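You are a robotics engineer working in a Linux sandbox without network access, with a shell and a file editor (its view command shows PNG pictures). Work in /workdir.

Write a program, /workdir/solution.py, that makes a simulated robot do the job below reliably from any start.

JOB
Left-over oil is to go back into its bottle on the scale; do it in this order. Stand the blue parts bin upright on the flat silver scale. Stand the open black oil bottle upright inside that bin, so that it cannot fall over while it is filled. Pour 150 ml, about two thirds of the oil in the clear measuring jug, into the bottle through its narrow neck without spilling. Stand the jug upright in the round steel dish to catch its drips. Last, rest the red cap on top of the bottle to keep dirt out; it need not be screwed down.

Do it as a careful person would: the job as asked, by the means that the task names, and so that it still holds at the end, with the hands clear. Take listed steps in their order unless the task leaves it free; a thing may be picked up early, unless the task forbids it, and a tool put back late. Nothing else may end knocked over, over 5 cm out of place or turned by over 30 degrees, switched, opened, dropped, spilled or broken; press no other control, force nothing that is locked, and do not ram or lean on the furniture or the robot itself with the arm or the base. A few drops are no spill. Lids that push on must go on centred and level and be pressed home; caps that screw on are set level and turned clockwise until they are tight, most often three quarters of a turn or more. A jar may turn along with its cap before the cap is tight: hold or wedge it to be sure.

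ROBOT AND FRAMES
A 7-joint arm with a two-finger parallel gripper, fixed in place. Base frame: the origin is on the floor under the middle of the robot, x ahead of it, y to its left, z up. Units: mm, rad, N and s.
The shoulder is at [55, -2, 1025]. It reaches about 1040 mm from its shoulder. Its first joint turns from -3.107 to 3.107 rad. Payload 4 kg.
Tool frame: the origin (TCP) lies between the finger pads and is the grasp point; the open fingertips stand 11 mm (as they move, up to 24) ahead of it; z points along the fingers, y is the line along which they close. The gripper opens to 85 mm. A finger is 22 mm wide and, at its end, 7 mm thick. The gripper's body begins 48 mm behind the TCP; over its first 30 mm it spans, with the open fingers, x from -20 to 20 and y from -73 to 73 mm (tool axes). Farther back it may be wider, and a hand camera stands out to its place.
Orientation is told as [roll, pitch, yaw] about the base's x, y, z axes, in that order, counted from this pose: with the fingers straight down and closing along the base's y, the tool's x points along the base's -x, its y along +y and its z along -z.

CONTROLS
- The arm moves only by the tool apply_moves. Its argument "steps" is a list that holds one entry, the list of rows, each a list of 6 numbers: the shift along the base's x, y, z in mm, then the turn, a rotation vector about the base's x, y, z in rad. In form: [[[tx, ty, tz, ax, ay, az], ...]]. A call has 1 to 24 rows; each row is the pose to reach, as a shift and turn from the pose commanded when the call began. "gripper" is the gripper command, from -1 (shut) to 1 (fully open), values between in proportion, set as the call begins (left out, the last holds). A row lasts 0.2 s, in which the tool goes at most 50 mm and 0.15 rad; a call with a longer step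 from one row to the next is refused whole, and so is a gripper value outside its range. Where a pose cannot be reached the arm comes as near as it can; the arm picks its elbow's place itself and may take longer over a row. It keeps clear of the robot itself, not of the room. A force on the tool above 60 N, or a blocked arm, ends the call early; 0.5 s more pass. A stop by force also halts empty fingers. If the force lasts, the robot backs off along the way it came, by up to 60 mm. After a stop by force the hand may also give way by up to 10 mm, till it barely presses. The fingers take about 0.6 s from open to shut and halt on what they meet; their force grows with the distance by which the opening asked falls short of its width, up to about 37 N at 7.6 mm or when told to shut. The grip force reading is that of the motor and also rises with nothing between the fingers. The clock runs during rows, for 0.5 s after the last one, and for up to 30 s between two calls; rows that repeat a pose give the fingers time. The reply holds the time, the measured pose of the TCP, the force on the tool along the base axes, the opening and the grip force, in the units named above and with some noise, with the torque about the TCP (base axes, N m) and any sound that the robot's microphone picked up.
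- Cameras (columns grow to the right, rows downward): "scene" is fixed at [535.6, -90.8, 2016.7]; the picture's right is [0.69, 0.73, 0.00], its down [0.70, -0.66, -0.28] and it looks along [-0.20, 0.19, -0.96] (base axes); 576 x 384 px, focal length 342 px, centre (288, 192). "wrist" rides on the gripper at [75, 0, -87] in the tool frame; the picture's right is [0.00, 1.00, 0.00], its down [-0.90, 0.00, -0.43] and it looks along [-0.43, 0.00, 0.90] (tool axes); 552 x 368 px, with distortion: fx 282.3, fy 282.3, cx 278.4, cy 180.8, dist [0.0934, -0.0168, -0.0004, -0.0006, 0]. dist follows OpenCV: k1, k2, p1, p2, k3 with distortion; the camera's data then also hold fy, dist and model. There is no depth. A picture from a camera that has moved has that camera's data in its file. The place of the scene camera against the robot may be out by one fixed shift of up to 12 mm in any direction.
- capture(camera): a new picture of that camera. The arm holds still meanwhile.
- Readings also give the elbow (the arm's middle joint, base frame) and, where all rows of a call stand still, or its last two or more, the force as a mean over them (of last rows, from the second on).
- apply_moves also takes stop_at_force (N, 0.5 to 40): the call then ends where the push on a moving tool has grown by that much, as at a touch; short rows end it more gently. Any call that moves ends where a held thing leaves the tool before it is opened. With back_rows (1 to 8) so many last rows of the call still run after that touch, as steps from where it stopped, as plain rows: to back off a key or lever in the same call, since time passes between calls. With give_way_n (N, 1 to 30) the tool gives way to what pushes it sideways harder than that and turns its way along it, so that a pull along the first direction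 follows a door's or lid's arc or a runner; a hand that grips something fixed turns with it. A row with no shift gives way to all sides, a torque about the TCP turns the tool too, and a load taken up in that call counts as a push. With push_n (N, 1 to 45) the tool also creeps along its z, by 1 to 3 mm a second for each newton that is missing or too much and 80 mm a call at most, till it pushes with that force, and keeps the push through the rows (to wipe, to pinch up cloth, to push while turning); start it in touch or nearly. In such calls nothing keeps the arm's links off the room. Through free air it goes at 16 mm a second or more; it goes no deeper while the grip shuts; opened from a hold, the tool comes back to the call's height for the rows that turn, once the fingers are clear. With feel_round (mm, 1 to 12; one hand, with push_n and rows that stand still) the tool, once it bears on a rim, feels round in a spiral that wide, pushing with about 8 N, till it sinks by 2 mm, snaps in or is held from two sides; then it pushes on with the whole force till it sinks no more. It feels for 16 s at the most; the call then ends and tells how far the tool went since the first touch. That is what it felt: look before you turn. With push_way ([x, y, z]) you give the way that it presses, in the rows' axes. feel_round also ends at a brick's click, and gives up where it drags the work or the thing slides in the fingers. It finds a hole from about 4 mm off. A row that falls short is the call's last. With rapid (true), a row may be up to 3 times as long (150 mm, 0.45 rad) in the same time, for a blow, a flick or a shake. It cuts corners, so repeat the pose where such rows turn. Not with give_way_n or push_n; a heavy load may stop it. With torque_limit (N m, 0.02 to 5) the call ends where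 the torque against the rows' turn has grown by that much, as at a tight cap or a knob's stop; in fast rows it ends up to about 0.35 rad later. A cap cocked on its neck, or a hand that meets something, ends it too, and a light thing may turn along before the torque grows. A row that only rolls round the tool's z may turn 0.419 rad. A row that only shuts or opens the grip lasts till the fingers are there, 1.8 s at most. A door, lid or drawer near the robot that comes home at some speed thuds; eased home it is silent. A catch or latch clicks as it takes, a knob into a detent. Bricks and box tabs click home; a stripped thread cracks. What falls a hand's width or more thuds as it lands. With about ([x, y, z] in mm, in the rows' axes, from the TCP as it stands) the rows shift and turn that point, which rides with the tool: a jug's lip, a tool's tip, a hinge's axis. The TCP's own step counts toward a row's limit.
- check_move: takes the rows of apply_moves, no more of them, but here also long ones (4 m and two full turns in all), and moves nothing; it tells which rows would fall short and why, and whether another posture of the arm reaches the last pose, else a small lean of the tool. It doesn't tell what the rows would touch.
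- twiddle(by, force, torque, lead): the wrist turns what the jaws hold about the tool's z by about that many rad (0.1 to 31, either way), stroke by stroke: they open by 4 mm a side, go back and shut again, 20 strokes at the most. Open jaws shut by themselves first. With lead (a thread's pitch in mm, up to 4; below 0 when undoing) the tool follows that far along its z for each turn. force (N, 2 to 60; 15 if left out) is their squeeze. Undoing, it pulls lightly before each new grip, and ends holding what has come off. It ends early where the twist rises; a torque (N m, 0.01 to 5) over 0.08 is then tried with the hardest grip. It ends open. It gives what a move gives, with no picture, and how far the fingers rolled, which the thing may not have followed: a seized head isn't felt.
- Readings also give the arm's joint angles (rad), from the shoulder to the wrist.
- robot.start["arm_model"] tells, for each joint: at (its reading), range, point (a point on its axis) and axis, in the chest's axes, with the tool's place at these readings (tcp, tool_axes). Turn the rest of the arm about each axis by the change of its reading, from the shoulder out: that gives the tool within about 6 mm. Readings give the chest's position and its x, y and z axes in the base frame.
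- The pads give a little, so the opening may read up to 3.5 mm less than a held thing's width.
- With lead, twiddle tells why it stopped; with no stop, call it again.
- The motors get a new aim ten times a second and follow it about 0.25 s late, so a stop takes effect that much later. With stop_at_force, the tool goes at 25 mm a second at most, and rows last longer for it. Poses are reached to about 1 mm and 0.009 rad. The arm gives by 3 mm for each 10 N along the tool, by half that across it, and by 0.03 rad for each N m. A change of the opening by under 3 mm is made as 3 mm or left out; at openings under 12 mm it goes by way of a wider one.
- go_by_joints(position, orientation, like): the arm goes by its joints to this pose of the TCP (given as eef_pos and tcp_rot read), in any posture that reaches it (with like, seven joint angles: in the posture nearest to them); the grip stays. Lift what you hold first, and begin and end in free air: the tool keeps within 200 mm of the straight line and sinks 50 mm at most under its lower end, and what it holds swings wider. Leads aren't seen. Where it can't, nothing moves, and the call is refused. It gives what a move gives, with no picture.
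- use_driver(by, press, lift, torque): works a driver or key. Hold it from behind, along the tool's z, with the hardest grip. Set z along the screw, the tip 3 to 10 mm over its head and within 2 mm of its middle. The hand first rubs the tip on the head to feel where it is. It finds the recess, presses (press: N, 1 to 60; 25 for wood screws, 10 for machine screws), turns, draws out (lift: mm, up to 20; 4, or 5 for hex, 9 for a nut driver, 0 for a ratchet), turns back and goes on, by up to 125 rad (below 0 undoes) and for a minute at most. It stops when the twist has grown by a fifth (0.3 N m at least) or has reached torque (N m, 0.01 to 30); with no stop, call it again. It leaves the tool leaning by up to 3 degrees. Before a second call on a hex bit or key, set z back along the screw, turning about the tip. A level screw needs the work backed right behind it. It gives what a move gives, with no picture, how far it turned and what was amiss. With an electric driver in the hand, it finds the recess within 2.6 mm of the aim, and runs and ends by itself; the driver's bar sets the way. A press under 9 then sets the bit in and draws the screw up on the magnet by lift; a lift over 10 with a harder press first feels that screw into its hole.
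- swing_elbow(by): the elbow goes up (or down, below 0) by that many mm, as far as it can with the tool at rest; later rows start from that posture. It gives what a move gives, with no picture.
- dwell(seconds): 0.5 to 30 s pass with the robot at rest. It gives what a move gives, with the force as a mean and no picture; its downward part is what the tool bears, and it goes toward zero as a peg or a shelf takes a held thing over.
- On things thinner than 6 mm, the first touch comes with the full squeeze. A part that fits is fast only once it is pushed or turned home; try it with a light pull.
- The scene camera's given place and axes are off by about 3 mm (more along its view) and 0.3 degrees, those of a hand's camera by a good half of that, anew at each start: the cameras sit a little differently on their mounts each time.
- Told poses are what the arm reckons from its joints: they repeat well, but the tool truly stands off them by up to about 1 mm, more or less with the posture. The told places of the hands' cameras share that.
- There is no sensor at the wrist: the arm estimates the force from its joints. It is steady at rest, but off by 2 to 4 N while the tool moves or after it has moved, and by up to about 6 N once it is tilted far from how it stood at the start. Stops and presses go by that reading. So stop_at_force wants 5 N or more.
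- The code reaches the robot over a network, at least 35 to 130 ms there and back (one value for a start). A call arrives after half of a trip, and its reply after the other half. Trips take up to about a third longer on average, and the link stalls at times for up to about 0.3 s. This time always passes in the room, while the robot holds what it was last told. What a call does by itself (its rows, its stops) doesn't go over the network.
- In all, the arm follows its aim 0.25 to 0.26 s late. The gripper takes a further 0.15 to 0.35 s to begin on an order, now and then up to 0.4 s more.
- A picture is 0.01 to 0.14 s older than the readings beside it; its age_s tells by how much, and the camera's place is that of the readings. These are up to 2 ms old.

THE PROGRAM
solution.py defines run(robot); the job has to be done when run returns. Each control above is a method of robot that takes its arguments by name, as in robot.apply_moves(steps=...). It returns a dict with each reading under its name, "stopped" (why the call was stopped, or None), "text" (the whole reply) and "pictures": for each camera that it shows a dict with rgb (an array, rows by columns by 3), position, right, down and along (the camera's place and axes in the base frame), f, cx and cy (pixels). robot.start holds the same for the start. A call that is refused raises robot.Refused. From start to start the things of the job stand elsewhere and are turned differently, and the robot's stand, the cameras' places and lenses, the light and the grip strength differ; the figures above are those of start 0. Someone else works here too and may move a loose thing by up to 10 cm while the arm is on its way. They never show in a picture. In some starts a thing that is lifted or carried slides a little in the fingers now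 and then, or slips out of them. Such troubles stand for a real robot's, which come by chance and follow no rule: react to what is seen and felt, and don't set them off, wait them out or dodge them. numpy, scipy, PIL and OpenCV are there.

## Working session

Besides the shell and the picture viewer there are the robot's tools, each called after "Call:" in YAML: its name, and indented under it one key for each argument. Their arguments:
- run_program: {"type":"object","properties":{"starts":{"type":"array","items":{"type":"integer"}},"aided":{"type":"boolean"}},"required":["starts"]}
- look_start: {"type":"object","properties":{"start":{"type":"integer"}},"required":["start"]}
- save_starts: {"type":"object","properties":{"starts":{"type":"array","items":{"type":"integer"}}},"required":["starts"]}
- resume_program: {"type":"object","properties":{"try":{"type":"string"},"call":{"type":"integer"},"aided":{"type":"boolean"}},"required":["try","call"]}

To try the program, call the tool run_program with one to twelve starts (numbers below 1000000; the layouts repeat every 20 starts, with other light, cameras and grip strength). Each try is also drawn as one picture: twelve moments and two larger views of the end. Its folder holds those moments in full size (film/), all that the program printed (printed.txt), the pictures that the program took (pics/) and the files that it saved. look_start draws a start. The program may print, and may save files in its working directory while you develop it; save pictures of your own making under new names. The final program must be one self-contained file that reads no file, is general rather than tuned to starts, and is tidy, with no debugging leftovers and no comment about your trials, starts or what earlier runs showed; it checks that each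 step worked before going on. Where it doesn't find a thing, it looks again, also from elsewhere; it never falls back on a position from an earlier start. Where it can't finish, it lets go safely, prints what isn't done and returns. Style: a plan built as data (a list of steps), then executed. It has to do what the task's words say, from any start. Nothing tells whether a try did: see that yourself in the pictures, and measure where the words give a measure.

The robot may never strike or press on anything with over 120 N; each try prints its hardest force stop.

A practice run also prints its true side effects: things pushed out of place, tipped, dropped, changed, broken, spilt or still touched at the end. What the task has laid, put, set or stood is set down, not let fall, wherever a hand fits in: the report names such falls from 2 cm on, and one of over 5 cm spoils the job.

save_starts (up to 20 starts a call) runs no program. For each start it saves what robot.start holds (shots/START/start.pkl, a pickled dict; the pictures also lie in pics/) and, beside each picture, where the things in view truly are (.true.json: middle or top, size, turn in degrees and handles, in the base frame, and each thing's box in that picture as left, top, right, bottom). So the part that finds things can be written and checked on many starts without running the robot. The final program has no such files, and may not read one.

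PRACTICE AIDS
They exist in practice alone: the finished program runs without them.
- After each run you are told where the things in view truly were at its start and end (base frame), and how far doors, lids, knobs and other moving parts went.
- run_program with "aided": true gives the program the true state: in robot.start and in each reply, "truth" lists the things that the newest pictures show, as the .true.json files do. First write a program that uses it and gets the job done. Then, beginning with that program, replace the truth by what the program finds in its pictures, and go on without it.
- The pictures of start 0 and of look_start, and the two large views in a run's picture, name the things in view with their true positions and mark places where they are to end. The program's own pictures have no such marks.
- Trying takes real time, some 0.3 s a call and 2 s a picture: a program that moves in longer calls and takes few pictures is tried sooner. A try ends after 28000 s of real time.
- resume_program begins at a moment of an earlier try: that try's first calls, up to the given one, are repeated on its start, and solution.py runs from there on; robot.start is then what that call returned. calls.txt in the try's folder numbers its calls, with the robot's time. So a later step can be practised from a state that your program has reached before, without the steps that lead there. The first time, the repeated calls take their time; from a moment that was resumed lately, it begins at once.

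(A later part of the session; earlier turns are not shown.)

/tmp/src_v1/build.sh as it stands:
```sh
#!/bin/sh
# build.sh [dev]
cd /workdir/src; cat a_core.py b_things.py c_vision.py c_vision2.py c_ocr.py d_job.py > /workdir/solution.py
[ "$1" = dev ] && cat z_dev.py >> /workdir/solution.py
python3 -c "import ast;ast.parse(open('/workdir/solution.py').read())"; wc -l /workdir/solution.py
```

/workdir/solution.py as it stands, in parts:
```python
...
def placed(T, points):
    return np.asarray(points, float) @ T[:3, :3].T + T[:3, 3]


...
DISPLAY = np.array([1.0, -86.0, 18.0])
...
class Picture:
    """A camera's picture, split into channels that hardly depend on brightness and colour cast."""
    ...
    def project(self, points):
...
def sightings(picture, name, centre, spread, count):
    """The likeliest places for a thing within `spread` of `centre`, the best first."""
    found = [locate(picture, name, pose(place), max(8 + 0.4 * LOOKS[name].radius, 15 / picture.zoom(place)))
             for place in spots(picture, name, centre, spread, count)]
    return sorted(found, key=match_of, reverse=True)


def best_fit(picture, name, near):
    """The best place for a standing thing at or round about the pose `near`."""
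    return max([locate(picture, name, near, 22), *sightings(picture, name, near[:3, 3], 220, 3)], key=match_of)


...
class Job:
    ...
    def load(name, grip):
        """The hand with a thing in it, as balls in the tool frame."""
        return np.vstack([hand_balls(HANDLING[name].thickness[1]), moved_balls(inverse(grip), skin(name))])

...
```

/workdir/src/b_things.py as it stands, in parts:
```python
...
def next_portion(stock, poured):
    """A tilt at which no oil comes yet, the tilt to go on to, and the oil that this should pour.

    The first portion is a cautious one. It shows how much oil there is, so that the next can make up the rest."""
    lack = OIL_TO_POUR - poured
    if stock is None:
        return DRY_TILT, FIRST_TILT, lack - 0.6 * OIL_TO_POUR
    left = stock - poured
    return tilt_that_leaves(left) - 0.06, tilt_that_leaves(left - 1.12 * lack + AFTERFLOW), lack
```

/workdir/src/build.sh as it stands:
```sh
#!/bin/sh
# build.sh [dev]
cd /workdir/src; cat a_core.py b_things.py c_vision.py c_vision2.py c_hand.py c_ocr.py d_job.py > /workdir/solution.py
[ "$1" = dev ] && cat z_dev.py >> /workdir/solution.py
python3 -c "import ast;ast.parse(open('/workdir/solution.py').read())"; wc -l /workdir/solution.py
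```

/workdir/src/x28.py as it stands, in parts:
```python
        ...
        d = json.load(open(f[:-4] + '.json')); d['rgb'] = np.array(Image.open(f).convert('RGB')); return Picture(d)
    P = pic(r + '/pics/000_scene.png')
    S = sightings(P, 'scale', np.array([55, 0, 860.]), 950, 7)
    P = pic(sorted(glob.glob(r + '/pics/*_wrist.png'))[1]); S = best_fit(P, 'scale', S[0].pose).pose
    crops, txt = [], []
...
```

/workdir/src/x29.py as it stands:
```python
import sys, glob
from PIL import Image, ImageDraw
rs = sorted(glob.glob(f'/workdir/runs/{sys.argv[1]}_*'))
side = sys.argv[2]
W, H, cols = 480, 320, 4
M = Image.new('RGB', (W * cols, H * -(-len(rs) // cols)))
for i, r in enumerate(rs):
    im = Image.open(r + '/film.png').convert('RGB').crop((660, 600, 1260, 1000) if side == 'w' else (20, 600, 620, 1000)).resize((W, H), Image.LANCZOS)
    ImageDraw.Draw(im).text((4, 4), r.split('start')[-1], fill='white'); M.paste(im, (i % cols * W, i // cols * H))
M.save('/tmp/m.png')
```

View /tmp/m.png

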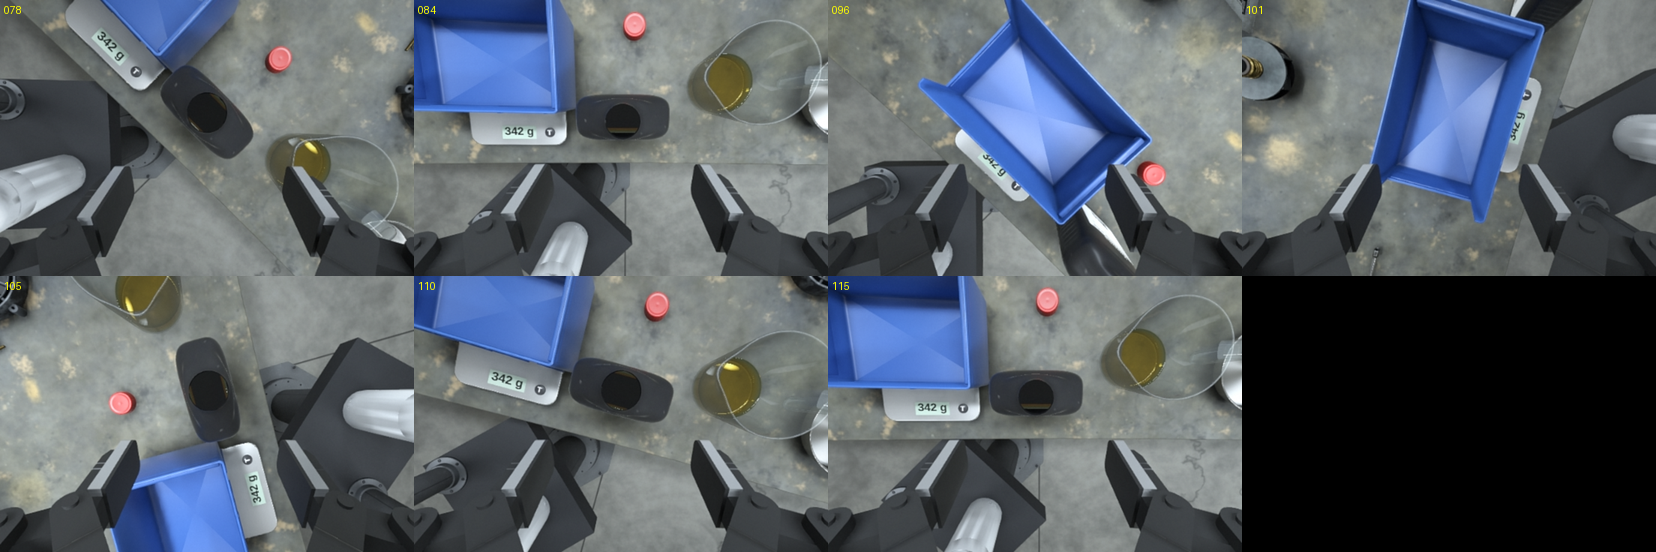

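```bash
cd /workdir/src && cp ../solution.py final_v2.py.txt && sed -i 's/left - 1.12 \* lack + AFTERFLOW/left - 1.09 * lack + AFTERFLOW/' b_things.py && ./build.sh && diff final_v2.py.txt ../solution.py; export OMP_NUM_THREADS=1; sed -n 1,200p fake.py | head -30
```

```text
1626 /workdir/solution.py
494c494
<     return tilt_that_leaves(left) - 0.06, tilt_that_leaves(left - 1.12 * lack + AFTERFLOW), lack
---
>     return tilt_that_leaves(left) - 0.06, tilt_that_leaves(left - 1.09 * lack + AFTERFLOW), lack
# kinematic stand-in for the robot, to try the planner offline
import contextlib, io, sys, pickle, json, time, math, numpy as np, os
os.chdir('/tmp')
exec(''.join(open('/workdir/src/'+f).read() for f in ('a_core.py','b_things.py','c_vision.py','c_vision2.py','c_hand.py','c_ocr.py','d_job.py')))
exec(open('/workdir/src/z_dev.py').read().split('class Dev')[0])
class Fake:
    class Refused(Exception): pass
    def __init__(s,n,move=None):
        s.start=pickle.load(open(f'/workdir/shots/{n}/start.pkl','rb')); s.T=true_poses(json.load(open(f'/workdir/shots/{n}/pics/000_scene.true.json'))['things'])
        if move: move(s.T)
        s.K=Kinematics(s.start); s.q=np.array([s.start['joint angles']]); s.w=85; s.t=0; s.worst=0; s.room=1e3; s.swing=0
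    def cur(s): at,R,_,_=s.K.forward(s.q); return pose(at[0],R[0])
    def rep(s,stopped=None):
        T=s.cur(); return {'eef_pos':T[:3,3].tolist(),'tcp_rot':Rotation.from_matrix(T[:3,:3]@TOOL_DOWN).as_euler('xyz').tolist(),'joint angles':s.q[0].tolist(),'width':s.w,'stopped':stopped}
    def apply_moves(s,steps,gripper=None,stop_at_force=None):
        A=s.cur(); s.t+=.5+.2*len(steps[0]); prev=np.zeros(6); assert len(steps[0])<=24
        if gripper is not None: s.w=(gripper+1)*42.5
        for r in steps[0]:
            r=np.array(r); assert np.linalg.norm((r-prev)[:3])<=50 and np.linalg.norm(Rotation.from_matrix(turn(r[3:],1)@turn(prev[3:],1).T).as_rotvec())<=.15,(r,prev); prev=r
            s.q,c=s.K.track(s.q,pose(A[:3,3]+r[:3],turn(r[3:],1)@A[:3,:3])[None],4); s.worst=max(s.worst,c[0])
            if stop_at_force==6 and r[2]<-44: return s.rep('touch')
        return s.rep()
    def go_by_joints(s,position,orientation,like):
        q=s.q+np.linspace(0,1,30)[:,None]*(np.array(like)-s.q); at,R,pts,_=s.K.forward(q); b=hand_balls(s.w)
        P=np.einsum('pij,bj->pbi',R,b[:,:3])+at[:,None]; s.room=min(s.room,(gap(P,{k:v for k,v in J[0].things.items()})-b[:,3]).min()); s.swing+=np.abs(q[-1]-q[0]).max(); dip=min(at[0,2],at[-1,2])-at[:,2].min(); off=np.linalg.norm(np.cross(at-at[0],unit(at[-1]-at[0]+1e-6)),axis=1).max()
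        if dip>50: L.append((f'JUMP dip{dip:.0f} off{off:.0f} dq{np.abs(q[-1]-q[0]).max():.1f}',5,0))
        s.q=np.array([like]); s.t+=7; return s.rep()
    def dwell(s,seconds): s.t+=seconds; return s.rep()
J=[None]; L=[]; LipWatch.shift_of=lambda *a:None
Job.holding=lambda s:True
```

Call:
run_program:
  starts: [428190,76531,903452,215873,587614,349035,661296,118757,794318,452979]

```text
start 428190: the program ran to its end; ended at 538 s after 267 calls; force stops 0; side effects: none; picture: runs/042_start428190/film.png
truly, at the start (base frame, mm): parts bin middle [212.0, 453.0, 922.0], turned -45.0 degrees; kitchen scale pan top [380.0, 324.0, 878.0], turned -45.0 degrees; motor oil bottle middle [467.0, 141.0, 971.0], turned -45.0 degrees; tub top [212.0, 453.0, 864.0], turned -45.0 degrees; measuring jug middle [633.0, 46.0, 932.0], turned -45.0 degrees; dish top [757.0, -106.0, 874.0], turned -45.0 degrees; lid middle [587.0, 233.0, 871.0], turned -45.0 degrees; kitchen scale tare button middle [346.0, 211.0, 879.0], slid to -0.0 (shut 0.0, open 2.0); kitchen scale middle [368.0, 311.0, 869.0], turned -45.0 degrees
truly, at the end (base frame, mm): parts bin middle [382.0, 338.0, 940.0], turned -135.0 degrees; motor oil bottle middle [386.0, 338.0, 993.0], turned -46.0 degrees; measuring jug middle [763.0, -118.0, 946.0], turned -57.0 degrees; dish top [757.0, -106.0, 874.0], turned -45.0 degrees; lid middle [386.0, 338.0, 1100.0], turned -46.0 degrees; kitchen scale middle [368.0, 311.0, 869.0], turned -45.0 degrees; kitchen scale tare button middle [346.0, 211.0, 879.0], slid to -0.0 (shut 0.0, open 2.0); worn shaft seal middle [587.0, 564.0, 912.0], turned -45.0 degrees
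truly, parts that move: kitchen scale tare button slides from 0 (shut) to 2 (open) mm: -0 at the start, -0 to -0 on the way, -0 at the end; shaft seal box lid turns from 0 (shut) to 150 (open) degrees: -0 at the start, -0 to -0 on the way, -0 at the end; bearing box lid turns from 0 (shut) to 150 (open) degrees: -0 at the start, -0 to -0 on the way, -0 at the end; repair kit box lid turns from 0 (shut) to 150 (open) degrees: -0 at the start, -0 to -0 on the way, -0 at the end; upper puller jaw turns from -6 (shut) to 28 (open) degrees: 21 at the start, 21 to 21 on the way, 21 at the end; front puller jaw turns from -6 (shut) to 28 (open) degrees: -0.3 at the start, -0.3 to -0.3 on the way, -0.3 at the end; puller spindle slides from -60 (shut) to 2 (open) mm: 0 at the start, 0 to 0 on the way, 0 at the end; puller screw turns from -14400 (shut) to 480 (open) degrees: -0 at the start, -0 to -0 on the way, -0 at the end
Poured 151 ml by the scale.
All steps are done.

start 76531: the program ran to its end; ended at 732 s after 367 calls; force stops 0; side effects: none; picture: runs/042_start76531/film.png
truly, at the start (base frame, mm): parts bin middle [283.0, 453.0, 922.0], turned -45.0 degrees; kitchen scale pan top [451.0, 324.0, 878.0], turned -45.0 degrees; motor oil bottle middle [537.0, 141.0, 971.0], turned -45.0 degrees; tub top [283.0, 453.0, 864.0], turned -45.0 degrees; measuring jug middle [703.0, 46.0, 932.0], turned -45.0 degrees; dish top [827.0, -106.0, 874.0], turned -45.0 degrees; lid middle [658.0, 233.0, 871.0], turned -45.0 degrees; kitchen scale tare button middle [416.0, 211.0, 879.0], slid to -0.0 (shut 0.0, open 2.0); kitchen scale middle [438.0, 311.0, 869.0], turned -45.0 degrees
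truly, at the end (base frame, mm): parts bin middle [453.0, 341.0, 940.0], turned -135.0 degrees; motor oil bottle middle [451.0, 342.0, 993.0], turned -46.0 degrees; measuring jug middle [833.0, -119.0, 946.0], turned -82.0 degrees; dish top [827.0, -106.0, 874.0], turned -45.0 degrees; lid middle [451.0, 342.0, 1100.0], turned -45.0 degrees; kitchen scale middle [438.0, 311.0, 869.0], turned -45.0 degrees; kitchen scale tare button middle [416.0, 211.0, 879.0], slid to -0.0 (shut 0.0, open 2.0)
truly, parts that move: kitchen scale tare button slides from 0 (shut) to 2 (open) mm: -0 at the start, -0 to -0 on the way, -0 at the end; front puller jaw turns from -6 (shut) to 28 (open) degrees: -0.3 at the start, -0.3 to -0.3 on the way, -0.3 at the end; puller spindle slides from -60 (shut) to 2 (open) mm: 0 at the start, 0 to 0 on the way, 0 at the end; shaft seal box lid turns from 0 (shut) to 150 (open) degrees: -0 at the start, -0 to -0 on the way, -0 at the end; bearing box lid turns from 0 (shut) to 150 (open) degrees: -0 at the start, -0 to -0 on the way, -0 at the end; repair kit box lid turns from 0 (shut) to 150 (open) degrees: -0 at the start, -0 to -0 on the way, -0 at the end
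Poured 157 ml by the scale.
All steps are done.

start 903452: the program ran to its end; ended at 547 s after 262 calls; force stops 0; side effects: none; picture: runs/042_start903452/film.png
truly, at the start (base frame, mm): parts bin middle [106.0, 488.0, 922.0], turned -45.0 degrees; kitchen scale pan top [274.0, 359.0, 878.0], turned -45.0 degrees; motor oil bottle middle [361.0, 177.0, 971.0], turned -45.0 degrees; tub top [106.0, 488.0, 864.0], turned -45.0 degrees; measuring jug middle [527.0, 82.0, 932.0], turned -45.0 degrees; dish top [651.0, -71.0, 874.0], turned -45.0 degrees; lid middle [481.0, 269.0, 871.0], turned -45.0 degrees; kitchen scale tare button middle [240.0, 247.0, 879.0], slid to -0.0 (shut 0.0, open 2.0); steel parts dish middle [651.0, -71.0, 881.0], turned -45.0 degrees; kitchen scale middle [262.0, 346.0, 869.0], turned -45.0 degrees
truly, at the end (base frame, mm): parts bin middle [276.0, 375.0, 940.0], turned -135.0 degrees; motor oil bottle middle [276.0, 377.0, 993.0], turned -46.0 degrees; measuring jug middle [652.0, -79.0, 946.0], turned -43.0 degrees; dish top [651.0, -71.0, 874.0], turned -45.0 degrees; lid middle [276.0, 377.0, 1100.0], turned -42.0 degrees; kitchen scale middle [262.0, 346.0, 869.0], turned -45.0 degrees; kitchen scale tare button middle [240.0, 247.0, 879.0], slid to -0.0 (shut 0.0, open 2.0); worn shaft seal middle [481.0, 599.0, 912.0], turned -45.0 degrees
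truly, parts that move: kitchen scale tare button slides from 0 (shut) to 2 (open) mm: -0 at the start, -0 to -0 on the way, -0 at the end; shaft seal box lid turns from 0 (shut) to 150 (open) degrees: -0 at the start, -0 to -0 on the way, -0 at the end; bearing box lid turns from 0 (shut) to 150 (open) degrees: -0 at the start, -0 to -0 on the way, -0 at the end; repair kit box lid turns from 0 (shut) to 150 (open) degrees: -0 at the start, -0 to -0 on the way, -0 at the end; front puller jaw turns from -6 (shut) to 28 (open) degrees: -0.3 at the start, -0.3 to -0.3 on the way, -0.3 at the end; puller spindle slides from -60 (shut) to 2 (open) mm: 0 at the start, 0 to 0 on the way, 0 at the end; puller screw turns from -14400 (shut) to 480 (open) degrees: -0 at the start, -0 to -0 on the way, -0 at the end; upper puller jaw turns from -6 (shut) to 28 (open) degrees: 21 at the start, 21 to 21 on the way, 21 at the end
Poured 148 ml by the scale.
All steps are done.

start 215873: the program ran to its end; ended at 514 s after 260 calls; force stops 0; side effects: none; picture: runs/042_start215873/film.png
truly, at the start (base frame, mm): parts bin middle [141.0, 523.0, 922.0], turned -45.0 degrees; kitchen scale pan top [310.0, 395.0, 878.0], turned -45.0 degrees; motor oil bottle middle [396.0, 212.0, 971.0], turned -45.0 degrees; tub top [141.0, 523.0, 864.0], turned -45.0 degrees; measuring jug middle [562.0, 117.0, 932.0], turned -45.0 degrees; dish top [686.0, -35.0, 874.0], turned -45.0 degrees; lid middle [516.0, 304.0, 871.0], turned -45.0 degrees; kitchen scale tare button middle [275.0, 282.0, 879.0], slid to -0.0 (shut 0.0, open 2.0); steel parts dish middle [686.0, -35.0, 881.0], turned -45.0 degrees; kitchen scale middle [297.0, 382.0, 869.0], turned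 -45.0 degrees
truly, at the end (base frame, mm): parts bin middle [311.0, 409.0, 940.0], turned -135.0 degrees; motor oil bottle middle [310.0, 410.0, 993.0], turned -46.0 degrees; measuring jug middle [684.0, -44.0, 946.0], turned -79.0 degrees; dish top [686.0, -35.0, 874.0], turned -45.0 degrees; lid middle [310.0, 410.0, 1100.0], turned -42.0 degrees; kitchen scale middle [297.0, 382.0, 869.0], turned -45.0 degrees; kitchen scale tare button middle [275.0, 282.0, 879.0], slid to -0.0 (shut 0.0, open 2.0); worn shaft seal middle [517.0, 635.0, 912.0], turned -45.0 degrees
truly, parts that move: kitchen scale tare button slides from 0 (shut) to 2 (open) mm: -0 at the start, -0 to -0 on the way, -0 at the end; shaft seal box lid turns from 0 (shut) to 150 (open) degrees: -0 at the start, -0 to -0 on the way, -0 at the end; repair kit box lid turns from 0 (shut) to 150 (open) degrees: -0 at the start, -0 to -0 on the way, -0 at the end; bearing box lid turns from 0 (shut) to 150 (open) degrees: -0 at the start, -0 to -0 on the way, -0 at the end; upper puller jaw turns from -6 (shut) to 28 (open) degrees: 21 at the start, 21 to 21 on the way, 21 at the end; front puller jaw turns from -6 (shut) to 28 (open) degrees: -0.3 at the start, -0.3 to -0.3 on the way, -0.3 at the end; puller screw turns from -14400 (shut) to 480 (open) degrees: -0 at the start, -0 to -0 on the way, -0 at the end; puller spindle slides from -60 (shut) to 2 (open) mm: 0 at the start, 0 to 0 on the way, 0 at the end
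Poured 152 ml by the scale.
All steps are done.

start 587614: the program ran to its end; ended at 536 s after 259 calls; force stops 0; side effects: none; picture: runs/042_start587614/film.png
truly, at the start (base frame, mm): parts bin middle [212.0, 523.0, 922.0], turned -45.0 degrees; kitchen scale pan top [380.0, 395.0, 878.0], turned -45.0 degrees; motor oil bottle middle [467.0, 212.0, 971.0], turned -45.0 degrees; tub top [212.0, 523.0, 864.0], turned -45.0 degrees; measuring jug middle [633.0, 117.0, 932.0], turned -45.0 degrees; dish top [757.0, -35.0, 874.0], turned -45.0 degrees; lid middle [587.0, 304.0, 871.0], turned -45.0 degrees; kitchen scale tare button middle [346.0, 282.0, 879.0], slid to -0.0 (shut 0.0, open 2.0)
truly, at the end (base frame, mm): parts bin middle [382.0, 410.0, 940.0], turned -135.0 degrees; motor oil bottle middle [384.0, 411.0, 993.0], turned -46.0 degrees; measuring jug middle [760.0, -49.0, 946.0], turned -79.0 degrees; dish top [757.0, -35.0, 874.0], turned -45.0 degrees; lid middle [384.0, 411.0, 1100.0], turned -46.0 degrees; kitchen scale middle [368.0, 382.0, 869.0], turned -45.0 degrees; kitchen scale tare button middle [346.0, 282.0, 879.0], slid to -0.0 (shut 0.0, open 2.0)
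truly, parts that move: kitchen scale tare button slides from 0 (shut) to 2 (open) mm: -0 at the start, -0 to -0 on the way, -0 at the end; repair kit box lid turns from 0 (shut) to 150 (open) degrees: -0 at the start, -0 to -0 on the way, -0 at the end; bearing box lid turns from 0 (shut) to 150 (open) degrees: -0 at the start, -0 to -0 on the way, -0 at the end; front puller jaw turns from -6 (shut) to 28 (open) degrees: -0.3 at the start, -0.3 to -0.3 on the way, -0.3 at the end; puller spindle slides from -60 (shut) to 2 (open) mm: 0 at the start, 0 to 0 on the way, 0 at the end; shaft seal box lid turns from 0 (shut) to 150 (open) degrees: -0 at the start, -0 to -0 on the way, -0 at the end; puller screw turns from -14400 (shut) to 480 (open) degrees: -0 at the start, -0 to -0 on the way, -0 at the end; upper puller jaw turns from -6 (shut) to 28 (open) degrees: 21 at the start, 21 to 21 on the way, 21 at the end
Poured 149 ml by the scale.
All steps are done.

start 349035: the program ran to its end; ended at 552 s after 277 calls; force stops 0; side effects: none; picture: runs/042_start349035/film.png
truly, at the start (base frame, mm): parts bin middle [247.0, 417.0, 922.0], turned -45.0 degrees; kitchen scale pan top [416.0, 288.0, 878.0], turned -45.0 degrees; motor oil bottle middle [502.0, 106.0, 971.0], turned -45.0 degrees; tub top [247.0, 417.0, 864.0], turned -45.0 degrees; measuring jug middle [668.0, 11.0, 932.0], turned -45.0 degrees; dish top [792.0, -141.0, 874.0], turned -45.0 degrees; lid middle [622.0, 198.0, 871.0], turned -45.0 degrees; kitchen scale tare button middle [381.0, 176.0, 879.0], slid to -0.0 (shut 0.0, open 2.0); steel parts dish middle [792.0, -141.0, 881.0], turned -45.0 degrees; kitchen scale middle [403.0, 276.0, 869.0], turned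 -45.0 degrees
truly, at the end (base frame, mm): parts bin middle [419.0, 304.0, 940.0], turned -135.0 degrees; motor oil bottle middle [418.0, 306.0, 993.0], turned -45.0 degrees; measuring jug middle [789.0, -154.0, 946.0], turned -98.0 degrees; dish top [792.0, -141.0, 874.0], turned -45.0 degrees; lid middle [418.0, 306.0, 1100.0], turned -46.0 degrees; kitchen scale middle [403.0, 276.0, 869.0], turned -45.0 degrees; kitchen scale tare button middle [381.0, 176.0, 879.0], slid to -0.0 (shut 0.0, open 2.0)
truly, parts that move: kitchen scale tare button slides from 0 (shut) to 2 (open) mm: -0 at the start, -0 to -0 on the way, -0 at the end; repair kit box lid turns from 0 (shut) to 150 (open) degrees: -0 at the start, -0 to -0 on the way, -0 at the end; bearing box lid turns from 0 (shut) to 150 (open) degrees: -0 at the start, -0 to -0 on the way, -0 at the end; front puller jaw turns from -6 (shut) to 28 (open) degrees: -0.3 at the start, -0.3 to -0.3 on the way, -0.3 at the end; puller spindle slides from -60 (shut) to 2 (open) mm: 0 at the start, 0 to 0 on the way, 0 at the end; shaft seal box lid turns from 0 (shut) to 150 (open) degrees: -0 at the start, -0 to -0 on the way, -0 at the end; ratchet lever turns from -25 (shut) to 25 (open) degrees: -25 at the start, -25 to -25 on the way, -25 at the end
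Poured 151 ml by the scale.
All steps are done.

start 661296: the program ran to its end; ended at 520 s after 264 calls; force stops 0; side effects: none; picture: runs/042_start661296/film.png
truly, at the start (base frame, mm): parts bin middle [177.0, 559.0, 922.0], turned -45.0 degrees; kitchen scale pan top [345.0, 430.0, 878.0], turned -45.0 degrees; motor oil bottle middle [431.0, 247.0, 971.0], turned -45.0 degrees; tub top [177.0, 559.0, 864.0], turned -45.0 degrees; measuring jug middle [597.0, 152.0, 932.0], turned -45.0 degrees; dish top [721.0, 0.0, 874.0], turned -45.0 degrees; lid middle [552.0, 339.0, 871.0], turned -45.0 degrees; steel parts dish middle [721.0, 0.0, 881.0], turned -45.0 degrees; kitchen scale tare button middle [310.0, 317.0, 879.0], slid to -0.0 (shut 0.0, open 2.0)
truly, at the end (base frame, mm): parts bin middle [347.0, 446.0, 940.0], turned -136.0 degrees; motor oil bottle middle [345.0, 447.0, 993.0], turned -46.0 degrees; measuring jug middle [729.0, -11.0, 946.0], turned -58.0 degrees; dish top [721.0, 0.0, 874.0], turned -45.0 degrees; lid middle [345.0, 447.0, 1100.0], turned -46.0 degrees; kitchen scale middle [332.0, 417.0, 869.0], turned -45.0 degrees; kitchen scale tare button middle [310.0, 317.0, 879.0], slid to -0.0 (shut 0.0, open 2.0); worn shaft seal middle [552.0, 670.0, 912.0], turned -45.0 degrees
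truly, parts that move: kitchen scale tare button slides from 0 (shut) to 2 (open) mm: -0 at the start, -0 to -0 on the way, -0 at the end; shaft seal box lid turns from 0 (shut) to 150 (open) degrees: -0 at the start, -0 to -0 on the way, -0 at the end; bearing box lid turns from 0 (shut) to 150 (open) degrees: -0 at the start, -0 to -0 on the way, -0 at the end; repair kit box lid turns from 0 (shut) to 150 (open) degrees: -0 at the start, -0 to -0 on the way, -0 at the end; front puller jaw turns from -6 (shut) to 28 (open) degrees: -0.3 at the start, -0.3 to -0.3 on the way, -0.3 at the end; puller spindle slides from -60 (shut) to 2 (open) mm: 0 at the start, 0 to 0 on the way, 0 at the end; rear puller jaw turns from -6 (shut) to 28 (open) degrees: -0 at the start, -0 to -0 on the way, -0 at the end; puller screw turns from -14400 (shut) to 480 (open) degrees: -0 at the start, -0 to -0 on the way, -0 at the end
Poured 149 ml by the scale.
All steps are done.

start 118757: the program ran to its end; ended at 588 s after 284 calls; force stops 0; side effects: none; picture: runs/042_start118757/film.png
truly, at the start (base frame, mm): parts bin middle [570.0, 170.0, 922.0], turned -90.0 degrees; kitchen scale pan top [598.0, -40.0, 878.0], turned -90.0 degrees; motor oil bottle middle [530.0, -230.0, 971.0], turned -90.0 degrees; tub top [570.0, 170.0, 864.0], turned -90.0 degrees; measuring jug middle [580.0, -415.0, 932.0], turned -90.0 degrees; dish top [560.0, -610.0, 874.0], turned -90.0 degrees; lid middle [680.0, -250.0, 871.0], turned -90.0 degrees; kitchen scale middle [580.0, -40.0, 869.0], turned -90.0 degrees; kitchen scale tare button middle [494.0, -95.0, 879.0], slid to -0.0 (shut 0.0, open 2.0); long nut driver middle [675.0, 326.0, 871.0], turned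 -90.0 degrees
truly, at the end (base frame, mm): parts bin middle [611.0, -29.0, 940.0], turned 180.0 degrees; motor oil bottle middle [610.0, -29.0, 993.0], turned -91.0 degrees; measuring jug middle [555.0, -621.0, 946.0], turned -118.0 degrees; lid middle [610.0, -29.0, 1100.0], turned -90.0 degrees; kitchen scale middle [580.0, -40.0, 869.0], turned -90.0 degrees; kitchen scale tare button middle [494.0, -95.0, 879.0], slid to -0.0 (shut 0.0, open 2.0)
truly, parts that move: kitchen scale tare button slides from 0 (shut) to 2 (open) mm: -0 at the start, -0 to -0 on the way, -0 at the end; repair kit box lid turns from 0 (shut) to 150 (open) degrees: -0 at the start, -0 to -0 on the way, -0 at the end; bearing box lid turns from 0 (shut) to 150 (open) degrees: -0 at the start, -0 to -0 on the way, -0 at the end; front puller jaw turns from -6 (shut) to 28 (open) degrees: -0.3 at the start, -0.3 to -0.3 on the way, -0.3 at the end; puller spindle slides from -60 (shut) to 2 (open) mm: 0 at the start, 0 to 0 on the way, 0 at the end; shaft seal box lid turns from 0 (shut) to 150 (open) degrees: -0 at the start, -0 to -0 on the way, -0 at the end; puller screw turns from -14400 (shut) to 480 (open) degrees: -0 at the start, -0 to -0 on the way, -0 at the end
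Poured 149 ml by the scale.
All steps are done.

start 794318: the program ran to its end; ended at 512 s after 259 calls; force stops 0; side effects: none; picture: runs/042_start794318/film.png
truly, at the start (base frame, mm): parts bin middle [212.0, 523.0, 922.0], turned -45.0 degrees; kitchen scale pan top [380.0, 395.0, 878.0], turned -45.0 degrees; motor oil bottle middle [467.0, 212.0, 971.0], turned -45.0 degrees; tub top [212.0, 523.0, 864.0], turned -45.0 degrees; measuring jug middle [633.0, 117.0, 932.0], turned -45.0 degrees; dish top [757.0, -35.0, 874.0], turned -45.0 degrees; lid middle [587.0, 304.0, 871.0], turned -45.0 degrees; kitchen scale tare button middle [346.0, 282.0, 879.0], slid to -0.0 (shut 0.0, open 2.0)
truly, at the end (base frame, mm): parts bin middle [383.0, 411.0, 940.0], turned -135.0 degrees; motor oil bottle middle [383.0, 412.0, 993.0], turned -46.0 degrees; measuring jug middle [757.0, -44.0, 946.0], turned -59.0 degrees; dish top [757.0, -35.0, 874.0], turned -45.0 degrees; lid middle [383.0, 412.0, 1100.0], turned -46.0 degrees; kitchen scale middle [368.0, 382.0, 869.0], turned -45.0 degrees; kitchen scale tare button middle [346.0, 282.0, 879.0], slid to -0.0 (shut 0.0, open 2.0); worn shaft seal middle [587.0, 635.0, 912.0], turned -45.0 degrees
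truly, parts that move: kitchen scale tare button slides from 0 (shut) to 2 (open) mm: -0 at the start, -0 to -0 on the way, -0 at the end; shaft seal box lid turns from 0 (shut) to 150 (open) degrees: -0 at the start, -0 to -0 on the way, -0 at the end; repair kit box lid turns from 0 (shut) to 150 (open) degrees: -0 at the start, -0 to -0 on the way, -0 at the end; bearing box lid turns from 0 (shut) to 150 (open) degrees: -0 at the start, -0 to -0 on the way, -0 at the end; front puller jaw turns from -6 (shut) to 28 (open) degrees: -0.3 at the start, -0.3 to -0.3 on the way, -0.3 at the end; puller spindle slides from -60 (shut) to 2 (open) mm: 0 at the start, 0 to 0 on the way, 0 at the end; rear puller jaw turns from -6 (shut) to 28 (open) degrees: -0 at the start, -0 to -0 on the way, -0 at the end; puller screw turns from -14400 (shut) to 480 (open) degrees: -0 at the start, -0 to -0 on the way, -0 at the end
Poured 144 ml by the scale.
All steps are done.

start 452979: the program ran to its end; ended at 557 s after 272 calls; force stops 0; side effects: none; picture: runs/042_start452979/film.png
truly, at the start (base frame, mm): parts bin middle [247.0, 488.0, 922.0], turned -45.0 degrees; kitchen scale pan top [416.0, 359.0, 878.0], turned -45.0 degrees; motor oil bottle middle [502.0, 177.0, 971.0], turned -45.0 degrees; tub top [247.0, 488.0, 864.0], turned -45.0 degrees; measuring jug middle [668.0, 82.0, 932.0], turned -45.0 degrees; dish top [792.0, -71.0, 874.0], turned -45.0 degrees; lid middle [622.0, 269.0, 871.0], turned -45.0 degrees; kitchen scale tare button middle [381.0, 247.0, 879.0], slid to -0.0 (shut 0.0, open 2.0)
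truly, at the end (base frame, mm): parts bin middle [420.0, 374.0, 940.0], turned -135.0 degrees; motor oil bottle middle [419.0, 376.0, 993.0], turned -46.0 degrees; measuring jug middle [797.0, -80.0, 946.0], turned -60.0 degrees; dish top [792.0, -71.0, 874.0], turned -45.0 degrees; lid middle [420.0, 376.0, 1100.0], turned -55.0 degrees; kitchen scale middle [403.0, 346.0, 869.0], turned -45.0 degrees; kitchen scale tare button middle [381.0, 247.0, 879.0], slid to -0.0 (shut 0.0, open 2.0); worn shaft seal middle [623.0, 599.0, 912.0], turned -45.0 degrees
truly, parts that move: kitchen scale tare button slides from 0 (shut) to 2 (open) mm: -0 at the start, -0 to -0 on the way, -0 at the end; repair kit box lid turns from 0 (shut) to 150 (open) degrees: -0 at the start, -0 to -0 on the way, -0 at the end; bearing box lid turns from 0 (shut) to 150 (open) degrees: -0 at the start, -0 to -0 on the way, -0 at the end; upper puller jaw turns from -6 (shut) to 28 (open) degrees: 21 at the start, 21 to 21 on the way, 21 at the end; front puller jaw turns from -6 (shut) to 28 (open) degrees: -0.3 at the start, -0.3 to -0.3 on the way, -0.3 at the end; puller spindle slides from -60 (shut) to 2 (open) mm: 0 at the start, 0 to 0 on the way, 0 at the end; puller screw turns from -14400 (shut) to 480 (open) degrees: -0 at the start, -0 to -0 on the way, -0 at the end; shaft seal box lid turns from 0 (shut) to 150 (open) degrees: -0 at the start, -0 to -0 on the way, -0 at the end
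Poured 148 ml by the scale.
All steps are done.
```

```bash
cd /workdir/runs && export OMP_NUM_THREADS=1 && python3 ../src/x28.py 042 && cp /tmp/m.png /tmp/d.png && python3 ../src/x29.py 042 s && cp /tmp/m.png /tmp/s.png && python3 ../src/x29.py 042 w && cp /tmp/m.png /tmp/w.png; for r in 042_start76531 042_start118757 042_start349035; do echo $r; ls $r/pics | grep png | sed 's/_wrist.png//; s/_scene.png/s/' | tr '\n' ' '; echo; done
```

```text
118757 057:342 073:342 079:342 085:342 112:881 203:943 254:1017
215873 057:342 072:342 077:342 083:342 108:881 189:940 227:1019
349035 057:342 063:342 073:342 078:342 084:342 110:881 196:941 246:1018
428190 057:342 078:342 084:342 109:881 188:942 227:1018
452979 072:342 082:342 086:342 092:342 098:342 123:880 151:880 201:942 239:1015
587614 057:342 072:342 078:342 084:342 109:881 188:939 225:1017
661296 057:342 072:342 078:342 084:342 110:879 190:940 227:1015
76531 057:342 072:342 078:342 084:342 110:877 196:939 234:1004 327:1020
794318 057:342 062:342 068:342 072:342 078:342 084:342 109:881 188:945 224:1012 257:1012 292:1018
903452 058:342 073:342 078:342 084:342 109:875 188:941 223:1010
042_start76531
000s 000 001s 002s 007 012 017 022 028 035s 040s 052 057 059s 062 068 072 078 084 090s 094s 105 110 112s 115 120 124 129 133 138 144 146 159 162 164 166 169 171 173 175 177 179 190 196 206 210 212 214 216 218 220 222 224 234 248s 252 256 261 265 269 274 279 281 292 296 298 300 302 304 314 320 327 333 337s 341s 350 351s 355 359 363 368 373 375 380s 384s 408 
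042_start118757
000s 000 001s 002s 007 012 017 022 028 035s 040s 052 057 059s 063 068 073 079 085 091s 096s 107 112 114s 117 122 126 131 135 140 146 148 161 164 167 169 171 173 175 177 179 182 191 196 203 213 216 218 220 223 225 227 229 231 241 247 254 261 265s 269s 279 280s 284 288 292 297 302 304 309s 313s 322 
042_start349035
000s 000 001s 002s 007 012 017 022 028 035s 040s 052 057 059s 063 068 073 078 084 090s 094s 105 110 112s 115 120 124 129 133 138 144 146 159 162 165 167 169 171 173 175 177 179 190 196 205 208 211 213 215 217 219 221 223 233 240 246 253 257s 260s 269 270s 274 278 282 287 292 294 299s 303s 312 
```

View /tmp/w.png

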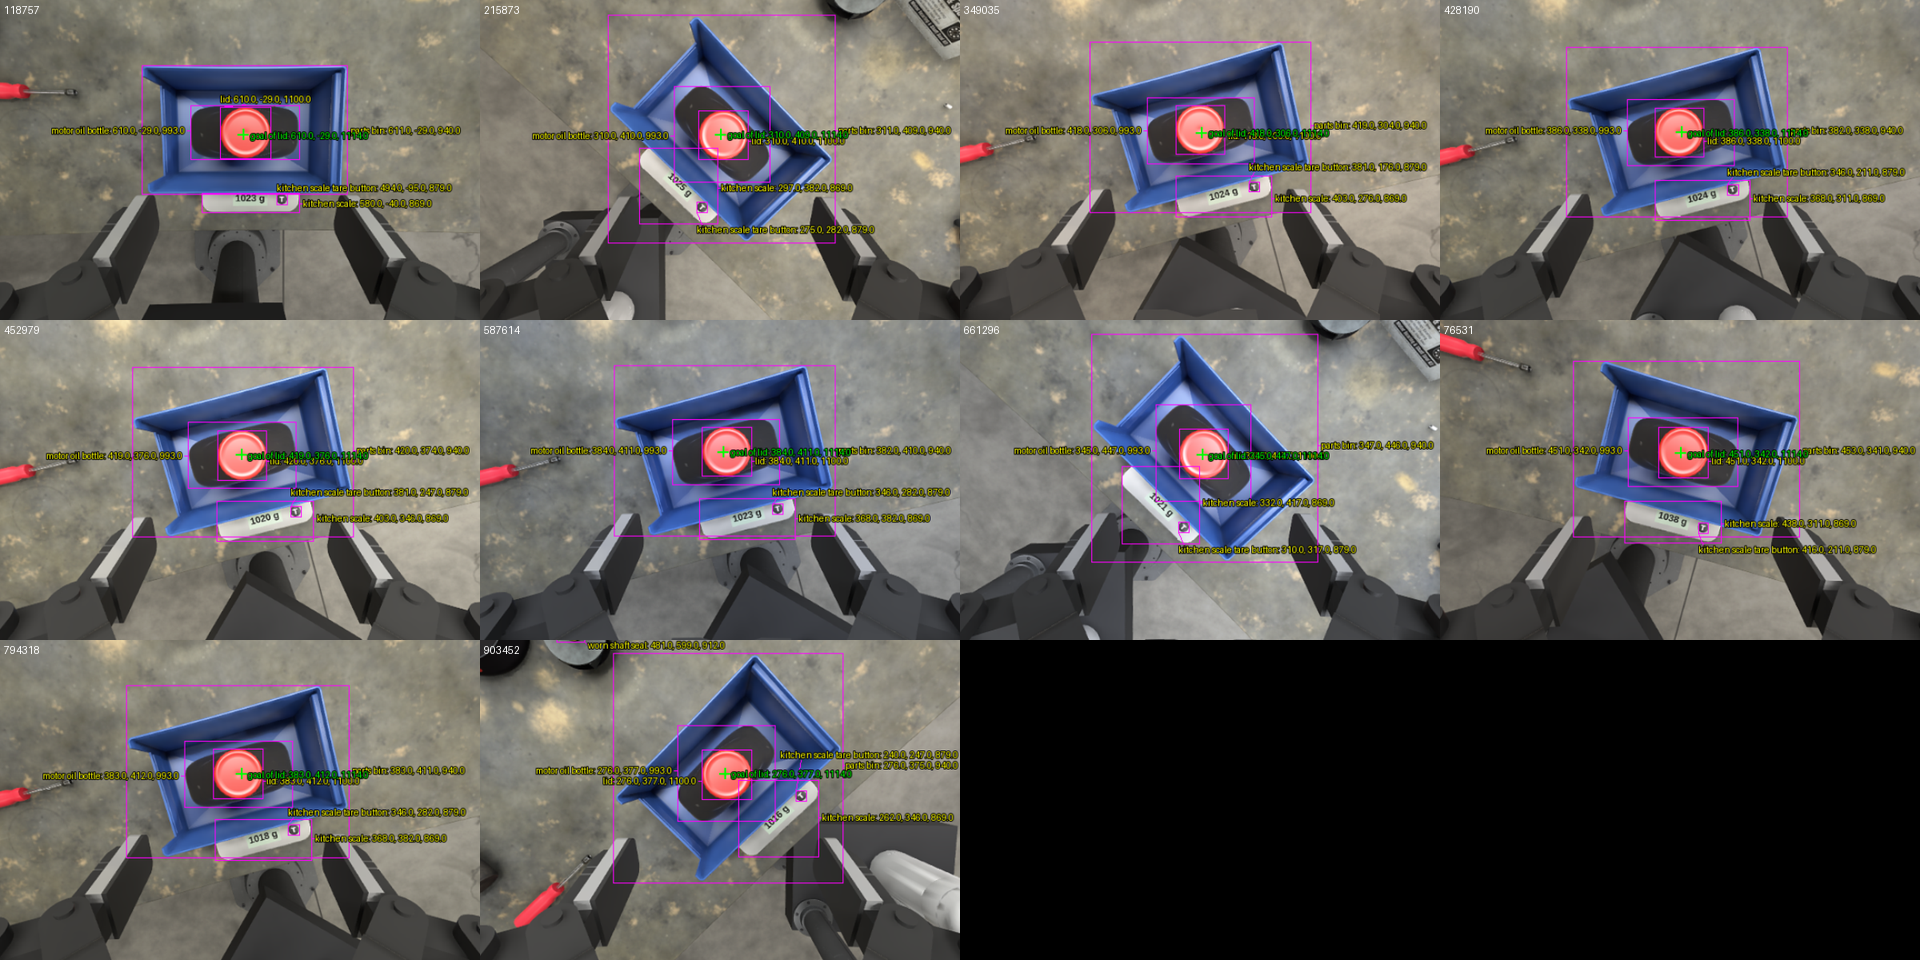

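View /tmp/s.png

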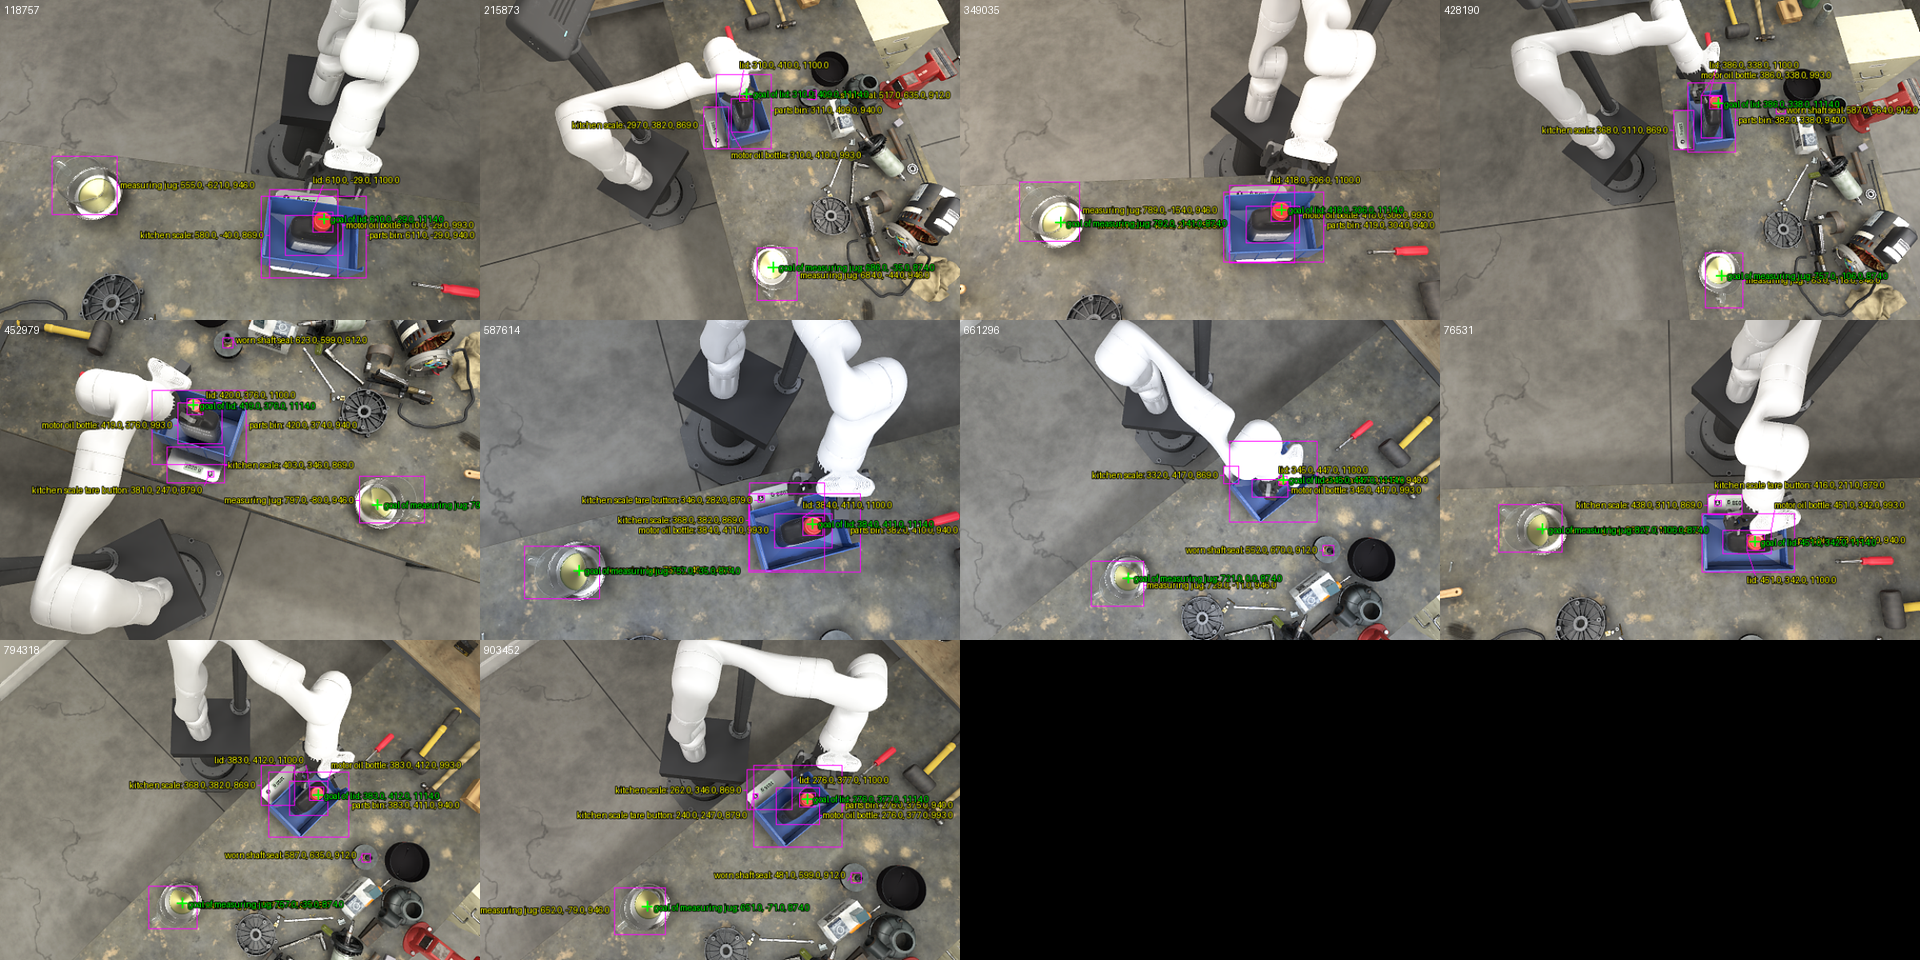

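View /workdir/runs/042_start76531/film.png

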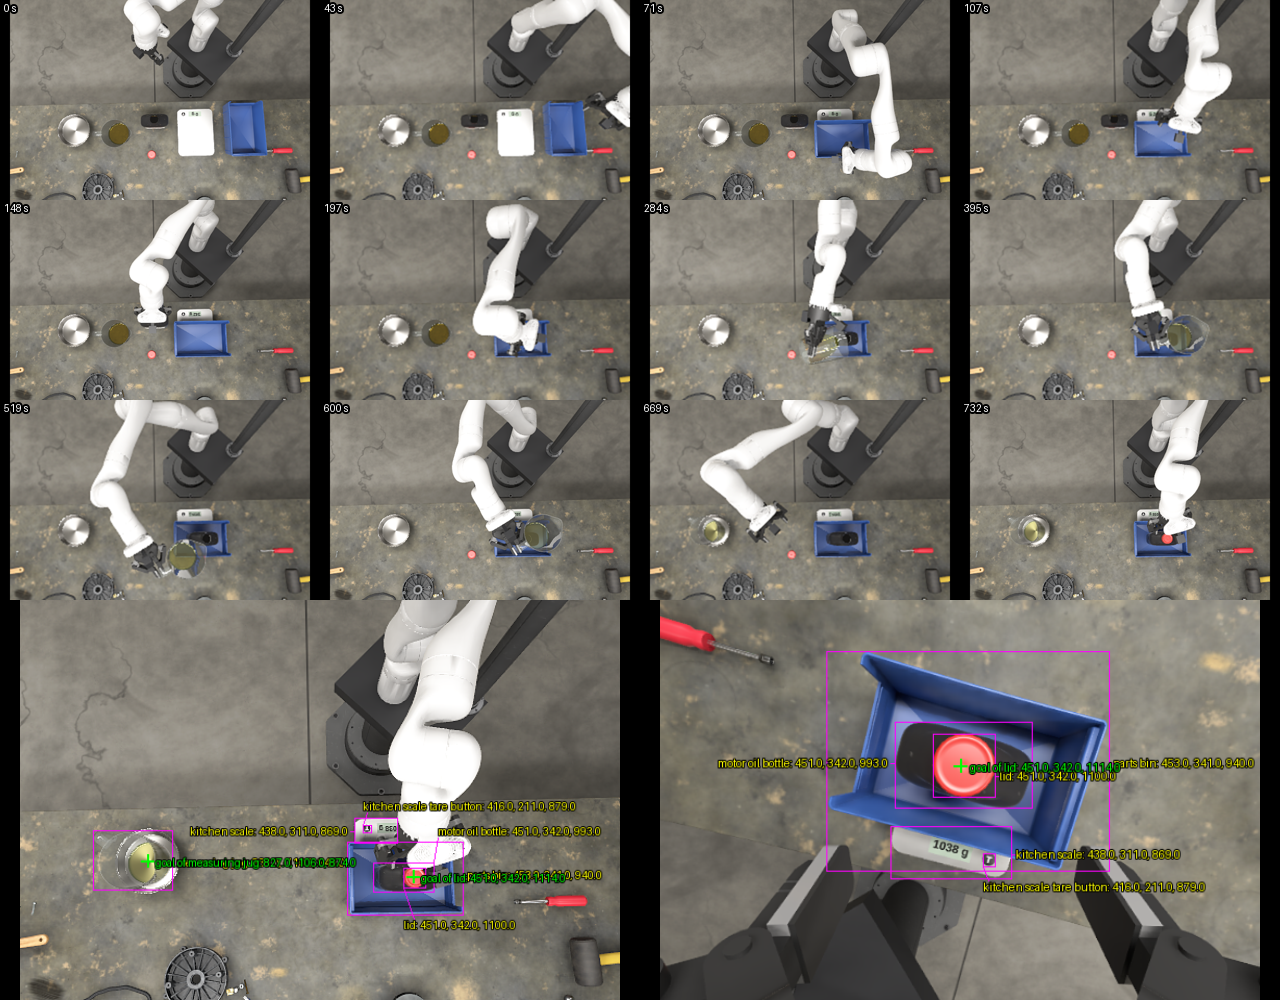

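```bash
cd /workdir/src && cat > x30.py <<'EOF'
"""All display crops of some runs, in order."""
import sys, glob, json
import numpy as np, cv2
sys.path.insert(0, '/workdir')
from solution import *
from PIL import Image
rows = []
for r in sys.argv[1:]:
    r = '/workdir/runs/' + r
    def pic(f):
        d = json.load(open(f[:-4] + '.json')); d['rgb'] = np.array(Image.open(f).convert('RGB')); return Picture(d)
    S = sightings(pic(r + '/pics/000_scene.png'), 'scale', np.array([55, 0, 860.]), 950, 7)
    S = best_fit(pic(sorted(glob.glob(r + '/pics/*_wrist.png'))[1]), 'scale', S[0].pose).pose
    crops = []
    for f in sorted(glob.glob(r + '/pics/*_wrist.png')):
        if int(f.split('/')[-1][:3]) < 100: continue
        P = pic(f); D = placed(S, DISPLAY); px = P.project(D)
        if not (10 < px[0] < 540 and 10 < px[1] < 358) or (D - P.eye) @ P.axes[2] < 50: continue
        across, up = np.arange(-34, 34, .6), np.arange(13, -13, -.6)
        pixels = P.project(placed(S, DISPLAY + across[:, None] * X + up[:, None, None] * Y))
        c = cv2.remap(P.rgb, pixels.astype(np.float32), None, cv2.INTER_CUBIC).clip(0, 255).astype(np.uint8)
        if (c.min(2) > 130).mean() < .15: continue
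        c = np.vstack([np.zeros((14, c.shape[1], 3), np.uint8), c]); cv2.putText(c, f.split('/')[-1][:3], (3, 11), 0, 0.4, (255, 255, 0), 1)
        crops.append(c)
    lab = np.zeros_like(crops[0]); cv2.putText(lab, r.split('start')[-1], (3, 36), 0, 0.6, (255, 255, 0), 1)
    crops = [lab] + crops
    rows += [crops[i:i + 14] for i in range(0, len(crops), 14)]
Image.fromarray(np.vstack([np.hstack(r + [0 * r[0]] * (14 - len(r))) for r in rows])).save('/tmp/m.png')
EOF
export OMP_NUM_THREADS=1; python3 x30.py 042_start76531 041_start159084 041_start330462 042_start903452 041_start702645 042_start794318 042_start118757 042_start349035
```

```text
(no output)
```

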